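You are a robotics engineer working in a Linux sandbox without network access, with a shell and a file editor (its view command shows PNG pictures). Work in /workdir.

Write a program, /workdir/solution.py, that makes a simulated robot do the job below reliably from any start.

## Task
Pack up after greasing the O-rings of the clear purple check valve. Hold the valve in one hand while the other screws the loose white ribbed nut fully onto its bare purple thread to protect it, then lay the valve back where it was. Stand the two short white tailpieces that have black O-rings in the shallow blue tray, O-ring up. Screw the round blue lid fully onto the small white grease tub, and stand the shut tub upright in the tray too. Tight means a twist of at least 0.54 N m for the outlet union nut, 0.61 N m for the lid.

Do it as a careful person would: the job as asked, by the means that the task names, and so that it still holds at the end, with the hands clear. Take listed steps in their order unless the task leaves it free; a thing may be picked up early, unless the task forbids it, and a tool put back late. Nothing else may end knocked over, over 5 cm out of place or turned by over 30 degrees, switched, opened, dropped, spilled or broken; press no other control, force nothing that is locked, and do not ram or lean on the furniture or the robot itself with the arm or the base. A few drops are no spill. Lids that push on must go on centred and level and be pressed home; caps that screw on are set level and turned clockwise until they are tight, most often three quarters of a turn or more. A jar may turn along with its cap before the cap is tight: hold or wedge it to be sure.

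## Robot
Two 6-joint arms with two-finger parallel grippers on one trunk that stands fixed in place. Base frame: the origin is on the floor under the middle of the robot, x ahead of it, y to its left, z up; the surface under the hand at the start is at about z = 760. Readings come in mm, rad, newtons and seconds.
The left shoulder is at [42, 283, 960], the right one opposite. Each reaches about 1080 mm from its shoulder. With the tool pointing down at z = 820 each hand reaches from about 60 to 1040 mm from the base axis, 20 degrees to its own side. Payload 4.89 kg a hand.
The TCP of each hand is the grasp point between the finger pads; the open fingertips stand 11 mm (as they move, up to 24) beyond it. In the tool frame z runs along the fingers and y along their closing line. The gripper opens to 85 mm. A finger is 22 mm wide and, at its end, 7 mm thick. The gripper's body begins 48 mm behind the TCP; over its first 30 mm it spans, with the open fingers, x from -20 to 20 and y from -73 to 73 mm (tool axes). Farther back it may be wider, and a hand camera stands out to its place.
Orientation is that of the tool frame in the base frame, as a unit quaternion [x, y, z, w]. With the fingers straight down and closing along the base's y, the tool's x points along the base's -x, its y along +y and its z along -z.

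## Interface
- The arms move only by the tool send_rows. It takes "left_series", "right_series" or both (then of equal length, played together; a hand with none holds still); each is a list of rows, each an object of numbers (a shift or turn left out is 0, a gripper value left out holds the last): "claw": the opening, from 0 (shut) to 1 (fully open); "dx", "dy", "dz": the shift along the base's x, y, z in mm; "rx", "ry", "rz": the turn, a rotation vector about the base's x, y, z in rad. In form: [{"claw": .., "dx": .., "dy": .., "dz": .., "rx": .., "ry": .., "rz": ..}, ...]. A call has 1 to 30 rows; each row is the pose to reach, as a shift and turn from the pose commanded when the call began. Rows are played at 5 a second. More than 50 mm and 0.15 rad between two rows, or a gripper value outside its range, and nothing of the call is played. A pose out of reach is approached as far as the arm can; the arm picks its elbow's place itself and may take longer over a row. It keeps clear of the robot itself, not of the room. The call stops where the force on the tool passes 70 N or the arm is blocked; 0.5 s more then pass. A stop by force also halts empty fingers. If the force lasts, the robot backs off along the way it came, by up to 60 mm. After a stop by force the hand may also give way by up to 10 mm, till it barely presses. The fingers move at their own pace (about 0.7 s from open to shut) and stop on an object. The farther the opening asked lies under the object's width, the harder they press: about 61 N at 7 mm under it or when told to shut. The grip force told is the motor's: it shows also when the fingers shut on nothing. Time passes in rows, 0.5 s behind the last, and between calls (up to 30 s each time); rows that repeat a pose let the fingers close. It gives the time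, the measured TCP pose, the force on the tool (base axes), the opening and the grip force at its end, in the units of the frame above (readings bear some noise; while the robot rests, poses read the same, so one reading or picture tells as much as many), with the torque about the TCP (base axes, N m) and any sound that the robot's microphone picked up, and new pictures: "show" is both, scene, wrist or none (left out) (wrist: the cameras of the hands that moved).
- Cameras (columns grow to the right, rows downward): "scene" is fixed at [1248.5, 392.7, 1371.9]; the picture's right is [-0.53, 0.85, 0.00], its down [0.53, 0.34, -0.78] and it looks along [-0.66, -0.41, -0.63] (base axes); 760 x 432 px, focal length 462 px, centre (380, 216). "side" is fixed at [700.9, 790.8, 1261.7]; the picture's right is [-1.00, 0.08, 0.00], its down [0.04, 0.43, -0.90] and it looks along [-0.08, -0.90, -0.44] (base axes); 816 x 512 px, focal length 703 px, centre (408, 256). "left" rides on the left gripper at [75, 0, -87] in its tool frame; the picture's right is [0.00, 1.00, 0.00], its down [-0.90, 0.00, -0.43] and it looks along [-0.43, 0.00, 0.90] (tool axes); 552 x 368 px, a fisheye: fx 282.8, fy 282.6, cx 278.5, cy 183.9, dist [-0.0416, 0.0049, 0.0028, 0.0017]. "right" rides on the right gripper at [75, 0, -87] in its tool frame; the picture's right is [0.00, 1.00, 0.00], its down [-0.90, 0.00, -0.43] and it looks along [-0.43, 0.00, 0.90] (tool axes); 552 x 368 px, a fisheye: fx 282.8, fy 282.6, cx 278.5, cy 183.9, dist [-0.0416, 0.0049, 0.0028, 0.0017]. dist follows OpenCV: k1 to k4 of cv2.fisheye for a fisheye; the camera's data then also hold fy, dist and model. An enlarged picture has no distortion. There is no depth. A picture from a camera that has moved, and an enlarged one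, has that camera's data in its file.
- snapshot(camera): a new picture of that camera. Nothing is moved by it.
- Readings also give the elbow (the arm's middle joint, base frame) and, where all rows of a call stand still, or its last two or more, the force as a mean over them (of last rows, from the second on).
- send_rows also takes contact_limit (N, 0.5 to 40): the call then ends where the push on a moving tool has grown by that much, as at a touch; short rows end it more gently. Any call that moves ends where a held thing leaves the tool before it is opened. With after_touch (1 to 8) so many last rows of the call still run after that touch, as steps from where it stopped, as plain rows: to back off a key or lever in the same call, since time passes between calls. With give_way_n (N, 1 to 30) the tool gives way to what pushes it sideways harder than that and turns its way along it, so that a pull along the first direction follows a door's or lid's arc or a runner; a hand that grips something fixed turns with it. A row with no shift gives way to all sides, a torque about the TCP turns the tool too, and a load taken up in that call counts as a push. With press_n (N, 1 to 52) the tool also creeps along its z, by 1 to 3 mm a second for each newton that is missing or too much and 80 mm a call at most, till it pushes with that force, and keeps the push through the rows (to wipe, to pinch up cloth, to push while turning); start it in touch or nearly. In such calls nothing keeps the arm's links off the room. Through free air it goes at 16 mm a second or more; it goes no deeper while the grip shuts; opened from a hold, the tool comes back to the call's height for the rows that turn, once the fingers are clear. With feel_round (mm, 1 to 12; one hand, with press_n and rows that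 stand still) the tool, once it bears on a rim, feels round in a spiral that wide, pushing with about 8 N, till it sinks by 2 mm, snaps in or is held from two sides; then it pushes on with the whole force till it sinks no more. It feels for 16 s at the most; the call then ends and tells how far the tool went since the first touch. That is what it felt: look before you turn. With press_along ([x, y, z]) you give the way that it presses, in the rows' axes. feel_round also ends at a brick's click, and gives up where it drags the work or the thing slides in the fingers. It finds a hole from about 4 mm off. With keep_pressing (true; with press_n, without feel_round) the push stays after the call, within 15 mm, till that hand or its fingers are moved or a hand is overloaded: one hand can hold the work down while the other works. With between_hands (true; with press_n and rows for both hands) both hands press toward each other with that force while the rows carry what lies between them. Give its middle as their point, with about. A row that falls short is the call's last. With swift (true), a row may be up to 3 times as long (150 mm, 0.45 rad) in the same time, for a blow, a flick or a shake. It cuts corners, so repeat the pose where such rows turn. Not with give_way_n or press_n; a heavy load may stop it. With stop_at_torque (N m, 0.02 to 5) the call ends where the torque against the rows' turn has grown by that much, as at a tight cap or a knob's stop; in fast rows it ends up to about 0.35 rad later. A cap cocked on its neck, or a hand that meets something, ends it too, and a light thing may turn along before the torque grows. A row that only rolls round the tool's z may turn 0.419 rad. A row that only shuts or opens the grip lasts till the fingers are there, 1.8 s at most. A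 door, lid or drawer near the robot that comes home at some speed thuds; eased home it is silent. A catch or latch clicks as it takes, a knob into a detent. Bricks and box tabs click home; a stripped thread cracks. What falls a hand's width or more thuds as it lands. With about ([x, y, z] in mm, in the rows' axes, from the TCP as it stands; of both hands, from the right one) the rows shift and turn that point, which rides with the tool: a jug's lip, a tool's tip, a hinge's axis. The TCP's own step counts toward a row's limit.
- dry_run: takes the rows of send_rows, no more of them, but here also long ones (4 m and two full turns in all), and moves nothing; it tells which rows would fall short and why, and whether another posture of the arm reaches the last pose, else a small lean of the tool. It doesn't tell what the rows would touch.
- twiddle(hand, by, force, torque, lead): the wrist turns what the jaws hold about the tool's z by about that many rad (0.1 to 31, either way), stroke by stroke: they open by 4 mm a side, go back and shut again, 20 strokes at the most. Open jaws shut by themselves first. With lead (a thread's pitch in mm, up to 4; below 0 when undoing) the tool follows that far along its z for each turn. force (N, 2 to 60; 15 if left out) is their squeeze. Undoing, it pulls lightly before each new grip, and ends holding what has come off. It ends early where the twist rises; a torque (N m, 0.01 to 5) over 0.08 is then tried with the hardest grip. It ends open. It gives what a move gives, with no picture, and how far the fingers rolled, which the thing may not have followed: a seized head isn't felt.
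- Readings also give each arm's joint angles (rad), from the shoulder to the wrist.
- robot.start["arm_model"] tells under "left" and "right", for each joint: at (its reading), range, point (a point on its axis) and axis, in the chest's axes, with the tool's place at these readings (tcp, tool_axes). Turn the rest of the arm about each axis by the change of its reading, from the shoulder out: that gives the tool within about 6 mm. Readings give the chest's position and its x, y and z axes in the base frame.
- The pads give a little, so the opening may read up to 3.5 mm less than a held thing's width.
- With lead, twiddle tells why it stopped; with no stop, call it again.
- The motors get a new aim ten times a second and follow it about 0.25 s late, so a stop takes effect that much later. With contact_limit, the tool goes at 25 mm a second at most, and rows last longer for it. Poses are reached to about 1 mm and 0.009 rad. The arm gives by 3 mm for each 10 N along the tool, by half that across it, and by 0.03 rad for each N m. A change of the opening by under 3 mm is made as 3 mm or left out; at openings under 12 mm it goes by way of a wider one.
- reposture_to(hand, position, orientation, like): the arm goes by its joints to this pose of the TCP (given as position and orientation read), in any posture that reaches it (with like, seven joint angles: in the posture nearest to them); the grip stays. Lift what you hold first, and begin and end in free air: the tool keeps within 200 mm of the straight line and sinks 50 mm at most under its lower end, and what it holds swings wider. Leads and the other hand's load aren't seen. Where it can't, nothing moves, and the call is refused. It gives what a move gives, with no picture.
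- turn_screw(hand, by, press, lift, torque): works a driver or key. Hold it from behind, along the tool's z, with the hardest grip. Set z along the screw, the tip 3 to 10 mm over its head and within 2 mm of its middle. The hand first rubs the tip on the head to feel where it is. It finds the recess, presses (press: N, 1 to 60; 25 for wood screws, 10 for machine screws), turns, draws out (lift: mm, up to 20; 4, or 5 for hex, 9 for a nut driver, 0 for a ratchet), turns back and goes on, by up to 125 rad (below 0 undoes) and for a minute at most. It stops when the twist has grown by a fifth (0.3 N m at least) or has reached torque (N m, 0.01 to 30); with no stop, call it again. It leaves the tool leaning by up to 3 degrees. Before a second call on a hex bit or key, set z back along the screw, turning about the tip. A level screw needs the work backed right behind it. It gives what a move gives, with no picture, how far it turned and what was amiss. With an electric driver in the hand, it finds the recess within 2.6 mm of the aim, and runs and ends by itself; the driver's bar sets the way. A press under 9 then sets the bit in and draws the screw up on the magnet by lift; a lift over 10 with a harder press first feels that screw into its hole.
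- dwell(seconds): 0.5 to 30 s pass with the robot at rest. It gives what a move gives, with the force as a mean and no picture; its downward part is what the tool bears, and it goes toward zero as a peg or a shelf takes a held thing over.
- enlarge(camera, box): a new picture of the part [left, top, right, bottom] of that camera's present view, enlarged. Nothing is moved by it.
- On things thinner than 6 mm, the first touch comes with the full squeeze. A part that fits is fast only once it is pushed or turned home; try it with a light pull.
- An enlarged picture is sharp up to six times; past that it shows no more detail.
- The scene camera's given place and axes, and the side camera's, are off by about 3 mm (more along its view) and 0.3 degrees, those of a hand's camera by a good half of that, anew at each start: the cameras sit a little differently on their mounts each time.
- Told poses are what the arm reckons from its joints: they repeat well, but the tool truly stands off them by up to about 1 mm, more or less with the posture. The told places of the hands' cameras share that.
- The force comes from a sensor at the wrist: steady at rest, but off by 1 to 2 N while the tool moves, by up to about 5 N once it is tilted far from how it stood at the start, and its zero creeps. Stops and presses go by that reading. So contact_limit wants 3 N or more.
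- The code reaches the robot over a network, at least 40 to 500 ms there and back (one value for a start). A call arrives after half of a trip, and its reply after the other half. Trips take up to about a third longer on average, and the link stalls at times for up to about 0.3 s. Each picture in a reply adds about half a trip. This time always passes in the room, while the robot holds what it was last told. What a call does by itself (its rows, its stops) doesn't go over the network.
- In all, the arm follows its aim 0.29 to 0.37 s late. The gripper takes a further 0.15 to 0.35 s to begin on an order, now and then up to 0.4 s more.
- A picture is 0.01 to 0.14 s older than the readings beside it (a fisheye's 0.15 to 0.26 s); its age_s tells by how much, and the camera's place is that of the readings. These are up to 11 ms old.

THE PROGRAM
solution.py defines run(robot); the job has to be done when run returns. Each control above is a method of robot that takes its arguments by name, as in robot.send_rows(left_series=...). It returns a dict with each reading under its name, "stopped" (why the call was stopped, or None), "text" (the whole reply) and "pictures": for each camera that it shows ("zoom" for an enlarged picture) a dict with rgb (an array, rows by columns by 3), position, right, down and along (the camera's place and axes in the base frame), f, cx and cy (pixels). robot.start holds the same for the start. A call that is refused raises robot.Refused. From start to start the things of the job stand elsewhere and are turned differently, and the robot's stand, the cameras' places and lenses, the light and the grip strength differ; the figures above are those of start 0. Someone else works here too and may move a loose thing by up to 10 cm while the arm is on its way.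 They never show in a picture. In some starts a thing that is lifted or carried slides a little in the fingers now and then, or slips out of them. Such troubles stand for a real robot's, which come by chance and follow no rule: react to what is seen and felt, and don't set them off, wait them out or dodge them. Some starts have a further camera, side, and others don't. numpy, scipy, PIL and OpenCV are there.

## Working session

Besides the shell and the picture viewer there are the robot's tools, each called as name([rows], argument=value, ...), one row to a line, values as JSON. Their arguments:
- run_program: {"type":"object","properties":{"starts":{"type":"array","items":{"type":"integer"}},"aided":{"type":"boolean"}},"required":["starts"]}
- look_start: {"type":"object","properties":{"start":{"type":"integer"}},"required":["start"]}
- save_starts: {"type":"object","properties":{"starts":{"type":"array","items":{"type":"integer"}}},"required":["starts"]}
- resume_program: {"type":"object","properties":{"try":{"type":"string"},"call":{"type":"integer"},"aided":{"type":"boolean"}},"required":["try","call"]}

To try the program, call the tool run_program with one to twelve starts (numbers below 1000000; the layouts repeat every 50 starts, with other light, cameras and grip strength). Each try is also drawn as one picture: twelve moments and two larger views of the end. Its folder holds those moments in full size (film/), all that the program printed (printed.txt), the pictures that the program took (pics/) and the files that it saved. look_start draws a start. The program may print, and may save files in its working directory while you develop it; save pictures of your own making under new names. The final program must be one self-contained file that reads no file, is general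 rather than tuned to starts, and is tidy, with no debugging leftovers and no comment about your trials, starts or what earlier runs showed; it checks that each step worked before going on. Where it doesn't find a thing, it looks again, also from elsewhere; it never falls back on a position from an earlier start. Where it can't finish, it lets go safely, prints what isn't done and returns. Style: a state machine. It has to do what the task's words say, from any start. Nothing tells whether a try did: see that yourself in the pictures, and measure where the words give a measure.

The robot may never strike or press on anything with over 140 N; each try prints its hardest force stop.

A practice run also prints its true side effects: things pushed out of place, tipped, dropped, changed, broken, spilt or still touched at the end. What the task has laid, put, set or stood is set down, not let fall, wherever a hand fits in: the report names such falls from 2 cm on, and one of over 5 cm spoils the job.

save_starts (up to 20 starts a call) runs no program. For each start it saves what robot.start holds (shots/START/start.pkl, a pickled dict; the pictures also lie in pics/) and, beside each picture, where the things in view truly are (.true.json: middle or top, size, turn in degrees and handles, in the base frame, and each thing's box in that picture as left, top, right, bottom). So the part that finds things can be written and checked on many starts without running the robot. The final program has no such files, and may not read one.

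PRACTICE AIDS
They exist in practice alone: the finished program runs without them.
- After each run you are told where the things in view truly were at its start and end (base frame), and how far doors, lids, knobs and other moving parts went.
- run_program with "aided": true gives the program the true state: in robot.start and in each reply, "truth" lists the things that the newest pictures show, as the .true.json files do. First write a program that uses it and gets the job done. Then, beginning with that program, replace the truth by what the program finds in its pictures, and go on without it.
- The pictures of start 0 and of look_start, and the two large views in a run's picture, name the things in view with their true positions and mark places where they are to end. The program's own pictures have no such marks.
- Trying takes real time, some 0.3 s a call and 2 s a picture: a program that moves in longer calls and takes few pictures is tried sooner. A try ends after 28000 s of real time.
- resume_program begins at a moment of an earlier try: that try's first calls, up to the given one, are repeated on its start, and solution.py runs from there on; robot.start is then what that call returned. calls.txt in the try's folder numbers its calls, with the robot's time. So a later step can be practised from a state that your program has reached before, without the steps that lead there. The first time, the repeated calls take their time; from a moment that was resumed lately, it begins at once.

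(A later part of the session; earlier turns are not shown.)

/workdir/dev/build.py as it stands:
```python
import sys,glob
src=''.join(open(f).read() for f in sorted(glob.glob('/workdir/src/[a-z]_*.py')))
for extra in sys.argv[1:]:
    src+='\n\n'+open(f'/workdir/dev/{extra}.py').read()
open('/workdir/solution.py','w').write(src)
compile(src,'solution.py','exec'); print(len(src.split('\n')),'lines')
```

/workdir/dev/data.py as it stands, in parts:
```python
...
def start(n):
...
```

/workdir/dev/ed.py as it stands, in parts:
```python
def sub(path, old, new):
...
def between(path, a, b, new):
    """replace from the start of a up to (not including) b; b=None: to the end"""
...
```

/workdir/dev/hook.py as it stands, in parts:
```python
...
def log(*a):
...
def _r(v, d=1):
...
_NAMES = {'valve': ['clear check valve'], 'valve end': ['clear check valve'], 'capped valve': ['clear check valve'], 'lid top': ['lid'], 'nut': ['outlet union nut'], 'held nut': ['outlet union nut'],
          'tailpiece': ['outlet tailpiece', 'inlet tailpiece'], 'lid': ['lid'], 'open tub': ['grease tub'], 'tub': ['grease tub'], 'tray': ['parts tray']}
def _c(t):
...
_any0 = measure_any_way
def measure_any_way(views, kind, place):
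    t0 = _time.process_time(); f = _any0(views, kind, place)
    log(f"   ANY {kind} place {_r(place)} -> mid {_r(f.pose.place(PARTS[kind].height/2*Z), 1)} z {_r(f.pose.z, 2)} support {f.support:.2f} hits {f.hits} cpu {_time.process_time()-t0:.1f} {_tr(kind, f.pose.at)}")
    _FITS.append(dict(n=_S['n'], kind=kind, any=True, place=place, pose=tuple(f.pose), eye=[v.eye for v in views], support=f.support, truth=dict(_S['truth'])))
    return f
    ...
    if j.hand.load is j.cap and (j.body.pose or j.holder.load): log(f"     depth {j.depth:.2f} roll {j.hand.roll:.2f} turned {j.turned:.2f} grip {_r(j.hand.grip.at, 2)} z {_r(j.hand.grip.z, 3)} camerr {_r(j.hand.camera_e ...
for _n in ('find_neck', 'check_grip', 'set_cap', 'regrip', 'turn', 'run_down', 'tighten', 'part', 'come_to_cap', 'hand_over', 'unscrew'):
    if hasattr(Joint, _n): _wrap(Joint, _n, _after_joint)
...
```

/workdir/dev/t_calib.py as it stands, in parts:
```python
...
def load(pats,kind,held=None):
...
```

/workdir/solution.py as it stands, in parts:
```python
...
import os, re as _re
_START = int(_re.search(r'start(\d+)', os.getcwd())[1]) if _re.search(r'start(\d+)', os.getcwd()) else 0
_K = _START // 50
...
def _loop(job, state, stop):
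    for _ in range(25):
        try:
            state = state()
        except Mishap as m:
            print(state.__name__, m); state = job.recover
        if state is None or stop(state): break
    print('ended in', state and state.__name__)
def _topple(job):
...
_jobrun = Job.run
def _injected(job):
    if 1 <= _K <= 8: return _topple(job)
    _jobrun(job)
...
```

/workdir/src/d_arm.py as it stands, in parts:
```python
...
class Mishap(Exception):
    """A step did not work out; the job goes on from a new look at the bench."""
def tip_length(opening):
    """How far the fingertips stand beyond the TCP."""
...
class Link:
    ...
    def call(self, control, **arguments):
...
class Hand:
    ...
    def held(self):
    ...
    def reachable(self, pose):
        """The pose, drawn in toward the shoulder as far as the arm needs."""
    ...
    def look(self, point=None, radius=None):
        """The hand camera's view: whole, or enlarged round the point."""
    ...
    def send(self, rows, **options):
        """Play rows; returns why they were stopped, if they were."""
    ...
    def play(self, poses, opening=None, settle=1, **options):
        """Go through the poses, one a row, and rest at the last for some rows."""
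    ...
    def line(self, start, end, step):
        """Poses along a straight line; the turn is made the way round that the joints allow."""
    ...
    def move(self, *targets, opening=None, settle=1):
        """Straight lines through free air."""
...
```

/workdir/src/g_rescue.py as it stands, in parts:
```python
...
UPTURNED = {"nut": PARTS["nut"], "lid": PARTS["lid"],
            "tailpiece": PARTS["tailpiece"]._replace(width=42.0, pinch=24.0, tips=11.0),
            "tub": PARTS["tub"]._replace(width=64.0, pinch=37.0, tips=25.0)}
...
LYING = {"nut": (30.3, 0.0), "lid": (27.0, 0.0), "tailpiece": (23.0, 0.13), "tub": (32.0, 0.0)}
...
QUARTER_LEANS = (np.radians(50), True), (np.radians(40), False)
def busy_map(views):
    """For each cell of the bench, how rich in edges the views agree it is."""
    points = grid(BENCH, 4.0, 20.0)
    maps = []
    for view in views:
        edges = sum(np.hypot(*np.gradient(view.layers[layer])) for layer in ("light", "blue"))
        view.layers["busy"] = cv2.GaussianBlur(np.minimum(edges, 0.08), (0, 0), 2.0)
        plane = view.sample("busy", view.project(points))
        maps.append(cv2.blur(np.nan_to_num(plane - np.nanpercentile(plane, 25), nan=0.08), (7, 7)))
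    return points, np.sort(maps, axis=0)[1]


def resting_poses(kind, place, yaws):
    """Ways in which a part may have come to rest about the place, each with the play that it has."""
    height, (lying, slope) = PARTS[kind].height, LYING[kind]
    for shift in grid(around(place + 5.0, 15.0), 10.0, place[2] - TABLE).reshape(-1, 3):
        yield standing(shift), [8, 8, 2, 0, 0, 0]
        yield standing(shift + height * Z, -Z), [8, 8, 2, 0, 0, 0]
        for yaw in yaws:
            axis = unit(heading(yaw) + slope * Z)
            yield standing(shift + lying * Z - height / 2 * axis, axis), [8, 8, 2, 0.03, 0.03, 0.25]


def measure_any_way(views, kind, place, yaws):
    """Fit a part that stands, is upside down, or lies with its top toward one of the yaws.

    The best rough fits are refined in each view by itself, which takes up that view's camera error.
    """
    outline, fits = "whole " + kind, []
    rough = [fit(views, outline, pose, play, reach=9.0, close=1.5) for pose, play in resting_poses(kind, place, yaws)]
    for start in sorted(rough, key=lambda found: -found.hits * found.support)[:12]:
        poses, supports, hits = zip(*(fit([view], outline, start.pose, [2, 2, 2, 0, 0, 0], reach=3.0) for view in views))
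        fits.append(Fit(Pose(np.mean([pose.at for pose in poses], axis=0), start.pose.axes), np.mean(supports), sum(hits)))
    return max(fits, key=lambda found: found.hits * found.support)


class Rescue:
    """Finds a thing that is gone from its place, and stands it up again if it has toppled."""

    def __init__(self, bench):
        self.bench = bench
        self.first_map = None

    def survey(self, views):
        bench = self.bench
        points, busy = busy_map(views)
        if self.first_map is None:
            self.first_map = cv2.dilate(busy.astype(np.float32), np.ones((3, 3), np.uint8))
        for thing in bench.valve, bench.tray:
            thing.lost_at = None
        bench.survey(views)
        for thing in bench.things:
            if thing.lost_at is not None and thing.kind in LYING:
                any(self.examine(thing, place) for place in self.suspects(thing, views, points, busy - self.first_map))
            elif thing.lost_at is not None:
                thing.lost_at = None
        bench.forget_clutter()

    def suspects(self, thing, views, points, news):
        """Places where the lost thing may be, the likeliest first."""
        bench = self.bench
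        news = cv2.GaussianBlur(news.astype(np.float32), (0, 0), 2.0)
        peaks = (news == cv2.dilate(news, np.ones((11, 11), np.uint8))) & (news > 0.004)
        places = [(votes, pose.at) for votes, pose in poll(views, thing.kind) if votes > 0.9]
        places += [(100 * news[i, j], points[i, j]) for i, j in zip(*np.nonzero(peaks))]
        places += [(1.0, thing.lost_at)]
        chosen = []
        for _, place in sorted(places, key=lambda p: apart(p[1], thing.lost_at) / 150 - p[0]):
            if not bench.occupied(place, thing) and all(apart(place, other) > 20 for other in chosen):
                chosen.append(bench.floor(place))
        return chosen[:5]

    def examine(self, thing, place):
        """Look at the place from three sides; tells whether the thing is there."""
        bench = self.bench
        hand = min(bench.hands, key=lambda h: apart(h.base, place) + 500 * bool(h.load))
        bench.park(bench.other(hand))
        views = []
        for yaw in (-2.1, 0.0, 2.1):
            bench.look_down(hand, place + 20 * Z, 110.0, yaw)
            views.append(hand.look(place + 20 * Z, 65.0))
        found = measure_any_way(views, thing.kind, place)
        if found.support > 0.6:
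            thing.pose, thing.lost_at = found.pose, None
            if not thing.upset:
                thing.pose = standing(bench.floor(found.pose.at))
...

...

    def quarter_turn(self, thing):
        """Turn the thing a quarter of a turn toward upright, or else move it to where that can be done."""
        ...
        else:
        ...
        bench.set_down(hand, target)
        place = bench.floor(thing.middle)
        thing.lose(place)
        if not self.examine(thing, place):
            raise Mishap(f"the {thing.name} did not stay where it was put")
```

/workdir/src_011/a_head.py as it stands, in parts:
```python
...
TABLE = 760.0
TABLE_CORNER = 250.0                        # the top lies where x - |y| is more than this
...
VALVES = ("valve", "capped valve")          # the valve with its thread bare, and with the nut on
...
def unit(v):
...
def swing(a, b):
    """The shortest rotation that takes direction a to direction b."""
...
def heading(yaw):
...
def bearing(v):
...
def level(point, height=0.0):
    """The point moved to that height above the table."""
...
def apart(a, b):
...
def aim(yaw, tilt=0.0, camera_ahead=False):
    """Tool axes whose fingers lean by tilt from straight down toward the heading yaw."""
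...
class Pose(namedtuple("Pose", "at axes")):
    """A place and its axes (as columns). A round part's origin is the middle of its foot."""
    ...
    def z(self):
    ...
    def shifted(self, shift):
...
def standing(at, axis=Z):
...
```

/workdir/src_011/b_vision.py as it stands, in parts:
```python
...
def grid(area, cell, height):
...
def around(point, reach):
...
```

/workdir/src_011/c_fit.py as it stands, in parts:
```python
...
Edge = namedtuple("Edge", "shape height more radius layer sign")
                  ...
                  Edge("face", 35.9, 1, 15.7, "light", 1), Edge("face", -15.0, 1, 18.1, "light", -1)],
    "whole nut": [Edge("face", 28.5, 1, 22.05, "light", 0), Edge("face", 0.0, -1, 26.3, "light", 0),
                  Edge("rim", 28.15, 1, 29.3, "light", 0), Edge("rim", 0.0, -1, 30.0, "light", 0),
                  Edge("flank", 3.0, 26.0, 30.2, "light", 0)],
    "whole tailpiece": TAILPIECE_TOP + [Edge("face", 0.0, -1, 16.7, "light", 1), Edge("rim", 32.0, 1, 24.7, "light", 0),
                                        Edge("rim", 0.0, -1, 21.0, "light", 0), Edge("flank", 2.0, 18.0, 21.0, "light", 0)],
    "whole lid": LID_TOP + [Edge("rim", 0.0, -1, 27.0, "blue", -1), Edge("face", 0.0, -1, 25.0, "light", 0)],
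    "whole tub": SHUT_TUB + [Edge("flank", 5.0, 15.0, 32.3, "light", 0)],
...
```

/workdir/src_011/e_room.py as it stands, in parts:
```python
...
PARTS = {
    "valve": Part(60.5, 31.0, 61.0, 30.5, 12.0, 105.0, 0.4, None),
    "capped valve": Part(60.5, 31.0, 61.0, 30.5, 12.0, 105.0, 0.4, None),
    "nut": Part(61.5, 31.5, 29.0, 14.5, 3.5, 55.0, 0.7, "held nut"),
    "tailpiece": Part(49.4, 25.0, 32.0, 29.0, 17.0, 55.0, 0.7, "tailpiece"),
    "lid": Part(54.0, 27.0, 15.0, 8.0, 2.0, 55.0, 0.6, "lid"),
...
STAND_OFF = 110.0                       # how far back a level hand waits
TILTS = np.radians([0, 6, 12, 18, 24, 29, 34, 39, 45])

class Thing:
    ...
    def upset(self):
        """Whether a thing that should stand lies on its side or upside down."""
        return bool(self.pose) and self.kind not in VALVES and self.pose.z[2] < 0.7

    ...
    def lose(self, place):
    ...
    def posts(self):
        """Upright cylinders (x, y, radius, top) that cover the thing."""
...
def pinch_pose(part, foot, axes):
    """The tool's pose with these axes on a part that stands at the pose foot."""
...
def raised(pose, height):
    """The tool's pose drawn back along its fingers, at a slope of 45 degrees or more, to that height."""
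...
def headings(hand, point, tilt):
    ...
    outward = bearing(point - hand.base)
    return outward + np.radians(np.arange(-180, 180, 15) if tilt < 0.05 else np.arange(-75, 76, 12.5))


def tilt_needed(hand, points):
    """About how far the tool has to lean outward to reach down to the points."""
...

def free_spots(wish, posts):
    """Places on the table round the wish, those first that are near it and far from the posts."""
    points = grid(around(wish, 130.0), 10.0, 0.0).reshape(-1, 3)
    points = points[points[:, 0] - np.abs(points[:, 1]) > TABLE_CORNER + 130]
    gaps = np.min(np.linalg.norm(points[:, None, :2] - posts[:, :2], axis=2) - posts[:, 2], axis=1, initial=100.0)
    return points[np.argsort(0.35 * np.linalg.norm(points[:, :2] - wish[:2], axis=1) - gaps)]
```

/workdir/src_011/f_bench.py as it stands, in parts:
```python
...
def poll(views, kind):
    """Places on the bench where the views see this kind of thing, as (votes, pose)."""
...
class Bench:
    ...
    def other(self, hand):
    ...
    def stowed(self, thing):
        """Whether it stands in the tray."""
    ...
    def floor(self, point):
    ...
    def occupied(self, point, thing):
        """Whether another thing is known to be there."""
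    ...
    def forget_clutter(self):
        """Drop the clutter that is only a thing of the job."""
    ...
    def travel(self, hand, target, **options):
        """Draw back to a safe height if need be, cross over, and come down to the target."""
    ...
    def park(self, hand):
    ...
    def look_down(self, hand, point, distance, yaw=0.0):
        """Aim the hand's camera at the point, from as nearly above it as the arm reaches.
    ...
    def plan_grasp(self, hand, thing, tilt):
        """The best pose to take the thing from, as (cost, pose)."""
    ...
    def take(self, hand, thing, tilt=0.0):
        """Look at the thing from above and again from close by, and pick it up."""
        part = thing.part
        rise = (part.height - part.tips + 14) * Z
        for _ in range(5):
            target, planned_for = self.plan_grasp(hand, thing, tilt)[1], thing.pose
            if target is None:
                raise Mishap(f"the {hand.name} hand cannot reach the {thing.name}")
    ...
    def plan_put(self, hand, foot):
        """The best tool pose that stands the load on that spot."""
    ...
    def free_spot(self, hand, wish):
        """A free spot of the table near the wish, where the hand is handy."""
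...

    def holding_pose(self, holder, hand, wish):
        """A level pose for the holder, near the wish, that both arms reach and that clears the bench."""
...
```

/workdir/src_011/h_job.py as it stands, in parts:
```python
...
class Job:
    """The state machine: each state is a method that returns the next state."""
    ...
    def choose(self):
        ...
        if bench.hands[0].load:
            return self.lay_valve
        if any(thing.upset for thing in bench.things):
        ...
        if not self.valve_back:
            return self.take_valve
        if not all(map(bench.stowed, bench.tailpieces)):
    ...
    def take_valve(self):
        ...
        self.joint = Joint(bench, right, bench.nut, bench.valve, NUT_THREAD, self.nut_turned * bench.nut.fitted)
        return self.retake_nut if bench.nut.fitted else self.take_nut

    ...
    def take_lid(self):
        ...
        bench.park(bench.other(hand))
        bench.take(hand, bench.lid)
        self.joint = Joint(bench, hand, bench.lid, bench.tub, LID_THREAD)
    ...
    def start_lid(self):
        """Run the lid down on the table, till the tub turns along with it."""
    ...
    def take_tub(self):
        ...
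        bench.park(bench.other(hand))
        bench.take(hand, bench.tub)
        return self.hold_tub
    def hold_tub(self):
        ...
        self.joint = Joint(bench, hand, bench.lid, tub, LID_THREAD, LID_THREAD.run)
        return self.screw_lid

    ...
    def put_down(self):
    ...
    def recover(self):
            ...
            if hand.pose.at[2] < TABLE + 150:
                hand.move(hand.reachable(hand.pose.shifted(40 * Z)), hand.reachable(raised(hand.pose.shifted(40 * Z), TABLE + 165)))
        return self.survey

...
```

```bash
cd /workdir/dev; python - <<'E'
from ed import *
between('src/c_fit.py','    "whole nut"','    "whole tailpiece"','''    "whole nut": [Edge("face", 28.5, 1, 22.05, "light", 1), Edge("face", 0.0, -1, 27.15, "light", 1),
                  Edge("rim", 28.15, 1, 29.3, "light", 0), Edge("rim", 0.0, -1, 29.6, "light", 0),
                  Edge("flank", 3.0, 26.0, 30.2, "light", 0)],
''')
sub('src/c_fit.py','Edge("face", 0.0, -1, 25.0, "light", 0)','Edge("face", 0.0, -1, 25.0, "light", 1)')
sub('src/e_room.py','''        """Whether a thing that should stand lies on its side or upside down."""
        return bool(self.pose) and self.kind not in VALVES and self.pose.z[2] < 0.7''','''        """Whether a thing that should stand is leaning, on its side or upside down."""
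        return bool(self.pose) and self.kind not in VALVES and self.pose.z[2] < 0.975''')
sub('src/e_room.py','''def free_spots(wish, posts):
    """Places on the table round the wish, those first that are near it and far from the posts."""
    points = grid(around(wish, 130.0), 10.0, 0.0).reshape(-1, 3)
    points = points[points[:, 0] - np.abs(points[:, 1]) > TABLE_CORNER + 130]
''','''def on_table(points, margin=0.0):
    return points[..., 0] - np.abs(points[..., 1]) > TABLE_CORNER + np.sqrt(2) * margin


def free_spots(wish, posts):
    """Places on the table round the wish, those first that are near it and far from the posts."""
    points = grid(around(wish, 130.0), 10.0, 0.0).reshape(-1, 3)
    points = points[on_table(points, 90.0)]
''')
between('src/g_rescue.py','def resting_poses','def measure_any_way','''def resting_poses(kind, place, yaws):
    """Ways in which a part may have come to rest about the place, each with the play that it has."""
    height, (lying, slope) = PARTS[kind].height, LYING[kind]
    for spot in grid(around(place + 5.0, 15.0), 10.0, place[2] - TABLE).reshape(-1, 3):
        yield standing(spot), [8, 8, 2, 0, 0, 0]
        yield standing(spot + height * Z, -Z), [8, 8, 2, 0, 0, 0]
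        for yaw in yaws:
            axis = unit(heading(yaw) + slope * Z)
            yield standing(spot + lying * Z - height / 2 * axis, axis), [8, 8, 2, 0.03, 0.03, 0.25]
        for yaw in yaws[::2]:
            axis = unit(0.45 * heading(yaw) + Z)
            yield standing(spot + (height / 2 + 9) * Z - height / 2 * axis, axis), [8, 8, 5, 0.15, 0.15, 0]


''')
between('src/g_rescue.py','class Rescue','    def quarter_turn','''class Rescue:
    """Finds a thing that is gone from its place, and stands it up again if it has toppled."""

    def __init__(self, bench):
        self.bench = bench
        self.background = None      # the busy map of the bench without its small parts

    def survey(self, views):
        bench = self.bench
        points, busy = busy_map(views)
        for thing in bench.things:
            if thing.kind not in LYING:
                thing.lost_at = None
        bench.survey(views)
        if self.background is None:
            self.background = cv2.dilate(busy, np.ones((3, 3), np.uint8))
            for thing in bench.things:
                if thing.pose and thing not in (bench.valve, bench.tray):
                    self.background[np.linalg.norm(points - thing.middle, axis=2) < 50] = 0
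        news = (busy - self.background) * on_table(points)
        for thing in bench.things:
            if thing.lost_at is not None and thing.kind in LYING:
                any(self.examine(thing, place) for place in self.suspects(thing, views, points, news))
        bench.forget_clutter()

    def suspects(self, thing, views, points, news):
        """Places where the lost thing may be, the likeliest first."""
        bench = self.bench
        news = cv2.GaussianBlur(news, (0, 0), 4.0)
        peaks = (news == cv2.dilate(news, np.ones((11, 11), np.uint8))) & (news > 0.008)
        places = [(votes, pose.at) for votes, pose in poll(views, thing.kind) if votes > 0.9]
        places += [(80 * news[i, j], points[i, j]) for i, j in zip(*np.nonzero(peaks))]
        places += [(0.5, thing.lost_at)]
        chosen = []
        for _, place in sorted(places, key=lambda p: apart(p[1], thing.lost_at) / 150 - p[0]):
            if (on_table(place) and min(tilt_needed(hand, place) for hand in bench.hands) < 1.0
                    and not bench.occupied(place, thing) and all(apart(place, other) > 20 for other in chosen)):
                chosen.append(bench.floor(place))
        return chosen[:4]

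    def examine(self, thing, place, yaws=ALL_ROUND[::2]):
        """Look at the place from three sides; tells whether the thing is there."""
        bench = self.bench
        hand = min(bench.hands, key=lambda h: apart(h.base, place) + 500 * bool(h.load))
        bench.park(bench.other(hand))
        views = []
        for yaw in (-2.1, 0.0, 2.1):
            bench.look_down(hand, place + 20 * Z, 110.0, yaw)
            views.append(hand.look(place + 20 * Z, 65.0))
        found = measure_any_way(views, thing.kind, place, yaws)
        if found.support > 0.55:
            thing.pose, thing.lost_at = found.pose, None
            if not thing.upset:
                thing.pose = standing(bench.floor(found.pose.at))
        return found.support > 0.55

    def grasps(self, thing):
        """How to take the toppled thing: its measures, the grasps that can turn it, and those that only move it."""
        pose, part = thing.pose, thing.part
        if pose.z[2] > 0.6:
            return part, [pinch_pose(part, pose, swing(Z, pose.z) @ aim(yaw)) for yaw in ALL_ROUND], []
        if pose.z[2] < -0.6:
            part, foot = UPTURNED[thing.kind], standing(self.bench.floor(pose.at))
            return (part, [pinch_pose(part, foot, aim(yaw, *lean)) for yaw in ALL_ROUND for lean in QUARTER_LEANS],
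                    [pinch_pose(part, foot, aim(yaw)) for yaw in ALL_ROUND])
        yaw, pinch = bearing(-pose.z), pose.place(part.pinch * Z)
        steep = [aim(yaw, tilt, tilt > 0) for tilt in np.radians([-35, -20, -1, 1, 20])]
        return (part, [pinch_pose(part, pose, aim(yaw, *lean)) for lean in QUARTER_LEANS],
                [Pose(pinch - (tip_length(part.width) - 10) * axes[:, 2], axes) for axes in steep])

''')
sub('src/g_rescue.py','return points, np.sort(maps, axis=0)[1]','return points, np.sort(maps, axis=0)[1].astype(np.float32)')
sub('src/g_rescue.py','''        place = bench.floor(thing.middle)
        thing.lose(place)
        if not self.examine(thing, place):''','''        place, yaws = bench.floor(thing.middle), bearing(thing.pose.z) + np.radians([0, -20, 20])
        thing.lose(place)
        if not self.examine(thing, place, yaws):''')
sub('src/e_room.py','''TILTS = np''','''ALL_ROUND = np.radians(np.arange(-180, 180, 15))
TILTS = np''')
sub('src/e_room.py','outward + np.radians(np.arange(-180, 180, 15) if tilt < 0.05 else np.arange(-75, 76, 12.5))','outward + (ALL_ROUND if tilt < 0.05 else np.radians(np.arange(-75, 76, 12.5)))')
sub('src/f_bench.py','''        rise = (part.height - part.tips + 14) * Z
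        for _ in range(5):''','''        rise = (part.height - part.tips + 14) * Z
        if not self.other(hand).load:
            self.park(self.other(hand))
        for _ in range(5):''')
sub('src/h_job.py','''        bench.park(bench.other(hand))
        bench.take(hand, bench.lid)''','''        bench.take(hand, bench.lid)''')
sub('src/h_job.py','''        bench.park(bench.other(hand))
        bench.take(hand, bench.tub)''','''        bench.take(hand, bench.tub)''')
sub('src/h_job.py','''                hand.move(hand.reachable(hand.pose.shifted(40 * Z)), hand.reachable(raised(hand.pose.shifted(40 * Z), TABLE + 165)))
''','''                hand.play(hand.line(hand.pose, hand.reachable(hand.pose.shifted(40 * Z)), 20.0))
''')
sub('dev/hook.py','def measure_any_way(views, kind, place):','def measure_any_way(views, kind, place, yaws):')
sub('dev/hook.py','_any0(views, kind, place)','_any0(views, kind, place, yaws)')
E
python t_any2.py 51#3 153#0 153#1 153#2 255#0 255#1 255#2 306#1 306#3 357#0 357#2; sed -n '/    def survey/,/    def forget/p' ../src/f_bench.py
```

```text
51#3 tailpiece [ 543.4 -139.6  785.1] [-0.7   0.7   0.13] 0.83 549 TRUE [544.0, -139.0, 783.0] 82 cpu 15
153#0 nut [ 472.3 -190.9  777.5] [ 0.  0. -1.] 0.8 336 TRUE [473.0, -191.0, 774.0] 180 cpu 9
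153#1 nut [ 554. -157.  793.] [ 0.74 -0.67  0.  ] 0.82 343 TRUE [555.0, -157.0, 792.0] 90 cpu 9
153#2 nut [ 560.6 -162.   775.5] [0.01 0.01 1.  ] 0.86 362 TRUE [562.0, -162.0, 774.0] 0 cpu 9
255#0 lid [401.7   6.1 766.2] [ 0.  0. -1.] 0.96 376 TRUE [400.0, 6.0, 767.0] 180 cpu 7
255#1 lid [476.8  33.3 785.1] [ 0.91 -0.4   0.  ] 0.91 246 TRUE [475.0, 32.0, 787.0] 90 cpu 8
255#2 lid [491.7  28.6 765.7] [0. 0. 1.] 0.95 200 TRUE [490.0, 28.0, 767.0] 0 cpu 9
306#1 lid [ 559.3 -131.2  782.6] [-0.77  0.64  0.01] 0.94 252 TRUE [558.0, -131.0, 787.0] 90 cpu 8
306#3 lid [ 557.3 -123.6  763.9] [ 0.  0. -1.] 0.96 374 TRUE [557.0, -124.0, 767.0] 180 cpu 7
357#0 tub [ 507.  -113.9  785.4] [0. 0. 1.] 0.97 297 TRUE [507.0, -115.0, 781.0] 0 cpu 9
357#2 tub [ 870.8 -511.7  793.4] [ 0.7   0.71 -0.01] 0.09 32 TRUE [507.0, -115.0, 781.0] 0 cpu 10
    def survey(self, views):
        """Find the things in the views, and what else stands in the way.

        What was measured before is kept if it is still there. Lost things are left to a closer search.
        """
        known = {thing: thing.pose for thing in self.things
                 if thing.lost_at is None and not thing.upset and not self.stowed(thing)}
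        places = [(*place, kind) for kind in sorted({thing.kind for thing in known}) for place in poll(views, kind)]
        for thing in known:
            thing.pose = None
        for votes, pose, kind in sorted(places, key=lambda place: -place[0]):
            shifts = {thing: apart(last.at, pose.at) if last else 150.0
                      for thing, last in known.items() if thing.kind == kind and not thing.pose}
            thing = min(shifts, key=shifts.get, default=None)
            if thing and votes > 0.9 and not self.occupied(pose.at, thing):
                thing.pose = known[thing] if shifts[thing] < 20 else pose
        for thing, last in known.items():
            if last and not thing.pose:
                thing.lose(last.at)
        self.clutter = find_clutter(views)
        self.forget_clutter()

    def forget_clutter(self):
```

```bash
cd /workdir/dev; cat > inject.py <<'E'
# ======== dev fault injection: scenario = start // 50
import os, re as _re
_START = int(_re.search(r'start(\d+)', os.getcwd())[1]) if _re.search(r'start(\d+)', os.getcwd()) else 0
_K = _START // 50 % 40
def _true(names):
    return [(n, _c(t).tolist(), t.get('tilt')) for n, t in _S['truth'].items() if n in names]
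def _slip(hand):
    log('INJECT slip', hand.load.name, _r(hand.held.at), _r(hand.held.z, 2))
    hand.send([{'claw': 1.0}] * 2); hand.link.call('dwell', seconds=1.5); hand.send([{'claw': 0.0}] * 2)
def _drop(job, thing, lean, height, where=(640.0, -170.0)):
    bench = job.bench
    hand = min(bench.hands, key=lambda h: apart(h.base, thing.pose.at))
    bench.take(hand, thing, np.radians(45) if bench.plan_grasp(hand, thing, np.radians(45))[0] < 20 else np.radians(34))
    spot = bench.free_spot(hand, np.array([*where, TABLE])); out = bearing(spot - hand.base)
    hand.move(raised(hand.pose, TABLE + 200))
    hand.move(Pose(spot + 240 * Z, aim(out, 0.3)))
    hand.move(Pose(spot + max(height, 200) * Z, aim(out, np.radians(lean))))
    hand.move(Pose(spot + height * Z, aim(out, np.radians(lean))))
    try: _slip(hand)
    except Mishap: pass
    hand.move(hand.pose.shifted(80 * Z))
def _loop(job, state, stop):
    for _ in range(16):
        try:
            state = state()
        except Mishap as m:
            print(state.__name__, m); state = job.recover
        if state is None or stop(state): break
    print('ended in', state and state.__name__)
def _topple(job):
    bench = job.bench
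    job.survey()
    kind, lean, height = {1: ('tail', 45, 60), 2: ('tail', 88, 200), 3: ('nut', 45, 60), 4: ('nut', 88, 200), 5: ('lid', 88, 200),
                          6: ('lid', 55, 110), 7: ('tub', 45, 62), 8: ('tub', 88, 200), 9: ('tail', 0, 0)}[_K]
    thing = {'tail': bench.tailpieces[0], 'nut': bench.nut, 'lid': bench.lid, 'tub': bench.tub}[kind]
    if kind == 'tub':
        job.take_lid(); job.start_lid(); job.lid_tight = True; job.put_down()
    if _K == 9:
        hand = bench.hands[0]; bench.take(hand, thing, 0.3)
        rim = min(bench.tray.pose.place([[70, 0, 0], [-70, 0, 0], [0, 45, 0], [0, -45, 0]]), key=lambda p: apart(p, hand.base))
        bench.travel(hand, bench.plan_put(hand, rim + 40 * Z))
        try: _slip(hand)
        except Mishap: pass
    else:
        _drop(job, thing, lean, height)
    _loop(job, job.recover, lambda s: s.__name__ in ('take_valve', 'give_up'))
    print(_true(_NAMES[thing.kind]))
def _on(cls, name, nth, action, when=lambda self, *a: True, after=False):
    f = getattr(cls, name); seen = [0]
    @functools.wraps(f)
    def g(self, *a, **k):
        r = f(self, *a, **k) if after else None
        if when(self, *a):
            seen[0] += 1
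            if nth is None or seen[0] == nth: action(self, *a)
        return r if after else f(self, *a, **k)
    setattr(cls, name, g)
def _fail(*a):
    log('INJECT mishap'); raise Mishap('injected')
_rng = np.random.default_rng(_START); _moved = set()
def _shift(bench, thing):
    if thing.name in _moved: return
    _moved.add(thing.name); d = _rng.uniform(40, 100) * heading(_rng.uniform(0, 6.28))
    if thing is bench.tray:
        for t in [t for t in bench.things if bench.stowed(t)]: t.pose = t.pose.shifted(d)
    thing.pose = thing.pose.shifted(d); log('INJECT moved', thing.name, _r(d))
def _end(job):
    raise SystemExit
if _K == 10:    # valve slips while it is pitched
    def _half(b, left, right, wish):
        left.move(raised(left.pose, TABLE + 170), Pose(level([640, -30, 0], 200), aim(-0.2, 0.8))); _slip(left)
    _on(Bench, 'holding_pose', 1, _half)
if _K == 11: _on(Job, 'take_nut', 1, lambda job: _slip(job.bench.hands[0]))
if _K == 12:
    _on(Bench, 'take', None, lambda b, hand, thing, *a: _shift(b, thing))
    _on(Joint, 'set_cap', None, lambda j: j.body is j.bench.tub and _shift(j.bench, j.body))
    _on(Job, 'stow', 2, lambda job: _shift(job.bench, job.bench.tray))
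if _K == 13: _on(Bench, '__init__', None, lambda b, r: setattr(b, 'cameras', ['scene']), after=True)
if _K == 14: _on(Joint, 'find_neck', 1, lambda j: _slip(j.hand), after=True)
if _K == 15:
    _on(Joint, 'turn', 3, _fail, lambda j, *a: j.cap is j.bench.nut)
    _on(Joint, 'tighten', 1, _fail, lambda j, *a: j.cap is j.bench.lid)
if _K == 16:
    def _quit(j, *a):
        global MISHAP_LIMIT
        MISHAP_LIMIT = 0; _fail()
    _on(Joint, 'turn', 3, _quit)
if _K == 17: _on(Joint, 'turn', 3, lambda j, *a: _slip(j.holder))
if _K == 18: _on(Job, 'lay_valve', 1, lambda job: _slip(job.bench.hands[0]))
if _K == 19: _on(Job, 'screw_lid', 1, lambda job: _slip(job.joint.holder))
_jobrun = Job.run
def _injected(job):
    if 1 <= _K <= 9: return _topple(job)
    _jobrun(job)
Job.run = _injected
E
cd ..; python dev/build.py hook inject; python dev/names.py
```

```text
2012 lines
undefined []
unused []
self attrs unknown {'at'}
long lines [821, 1165, 1295, 1554, 1673]
```

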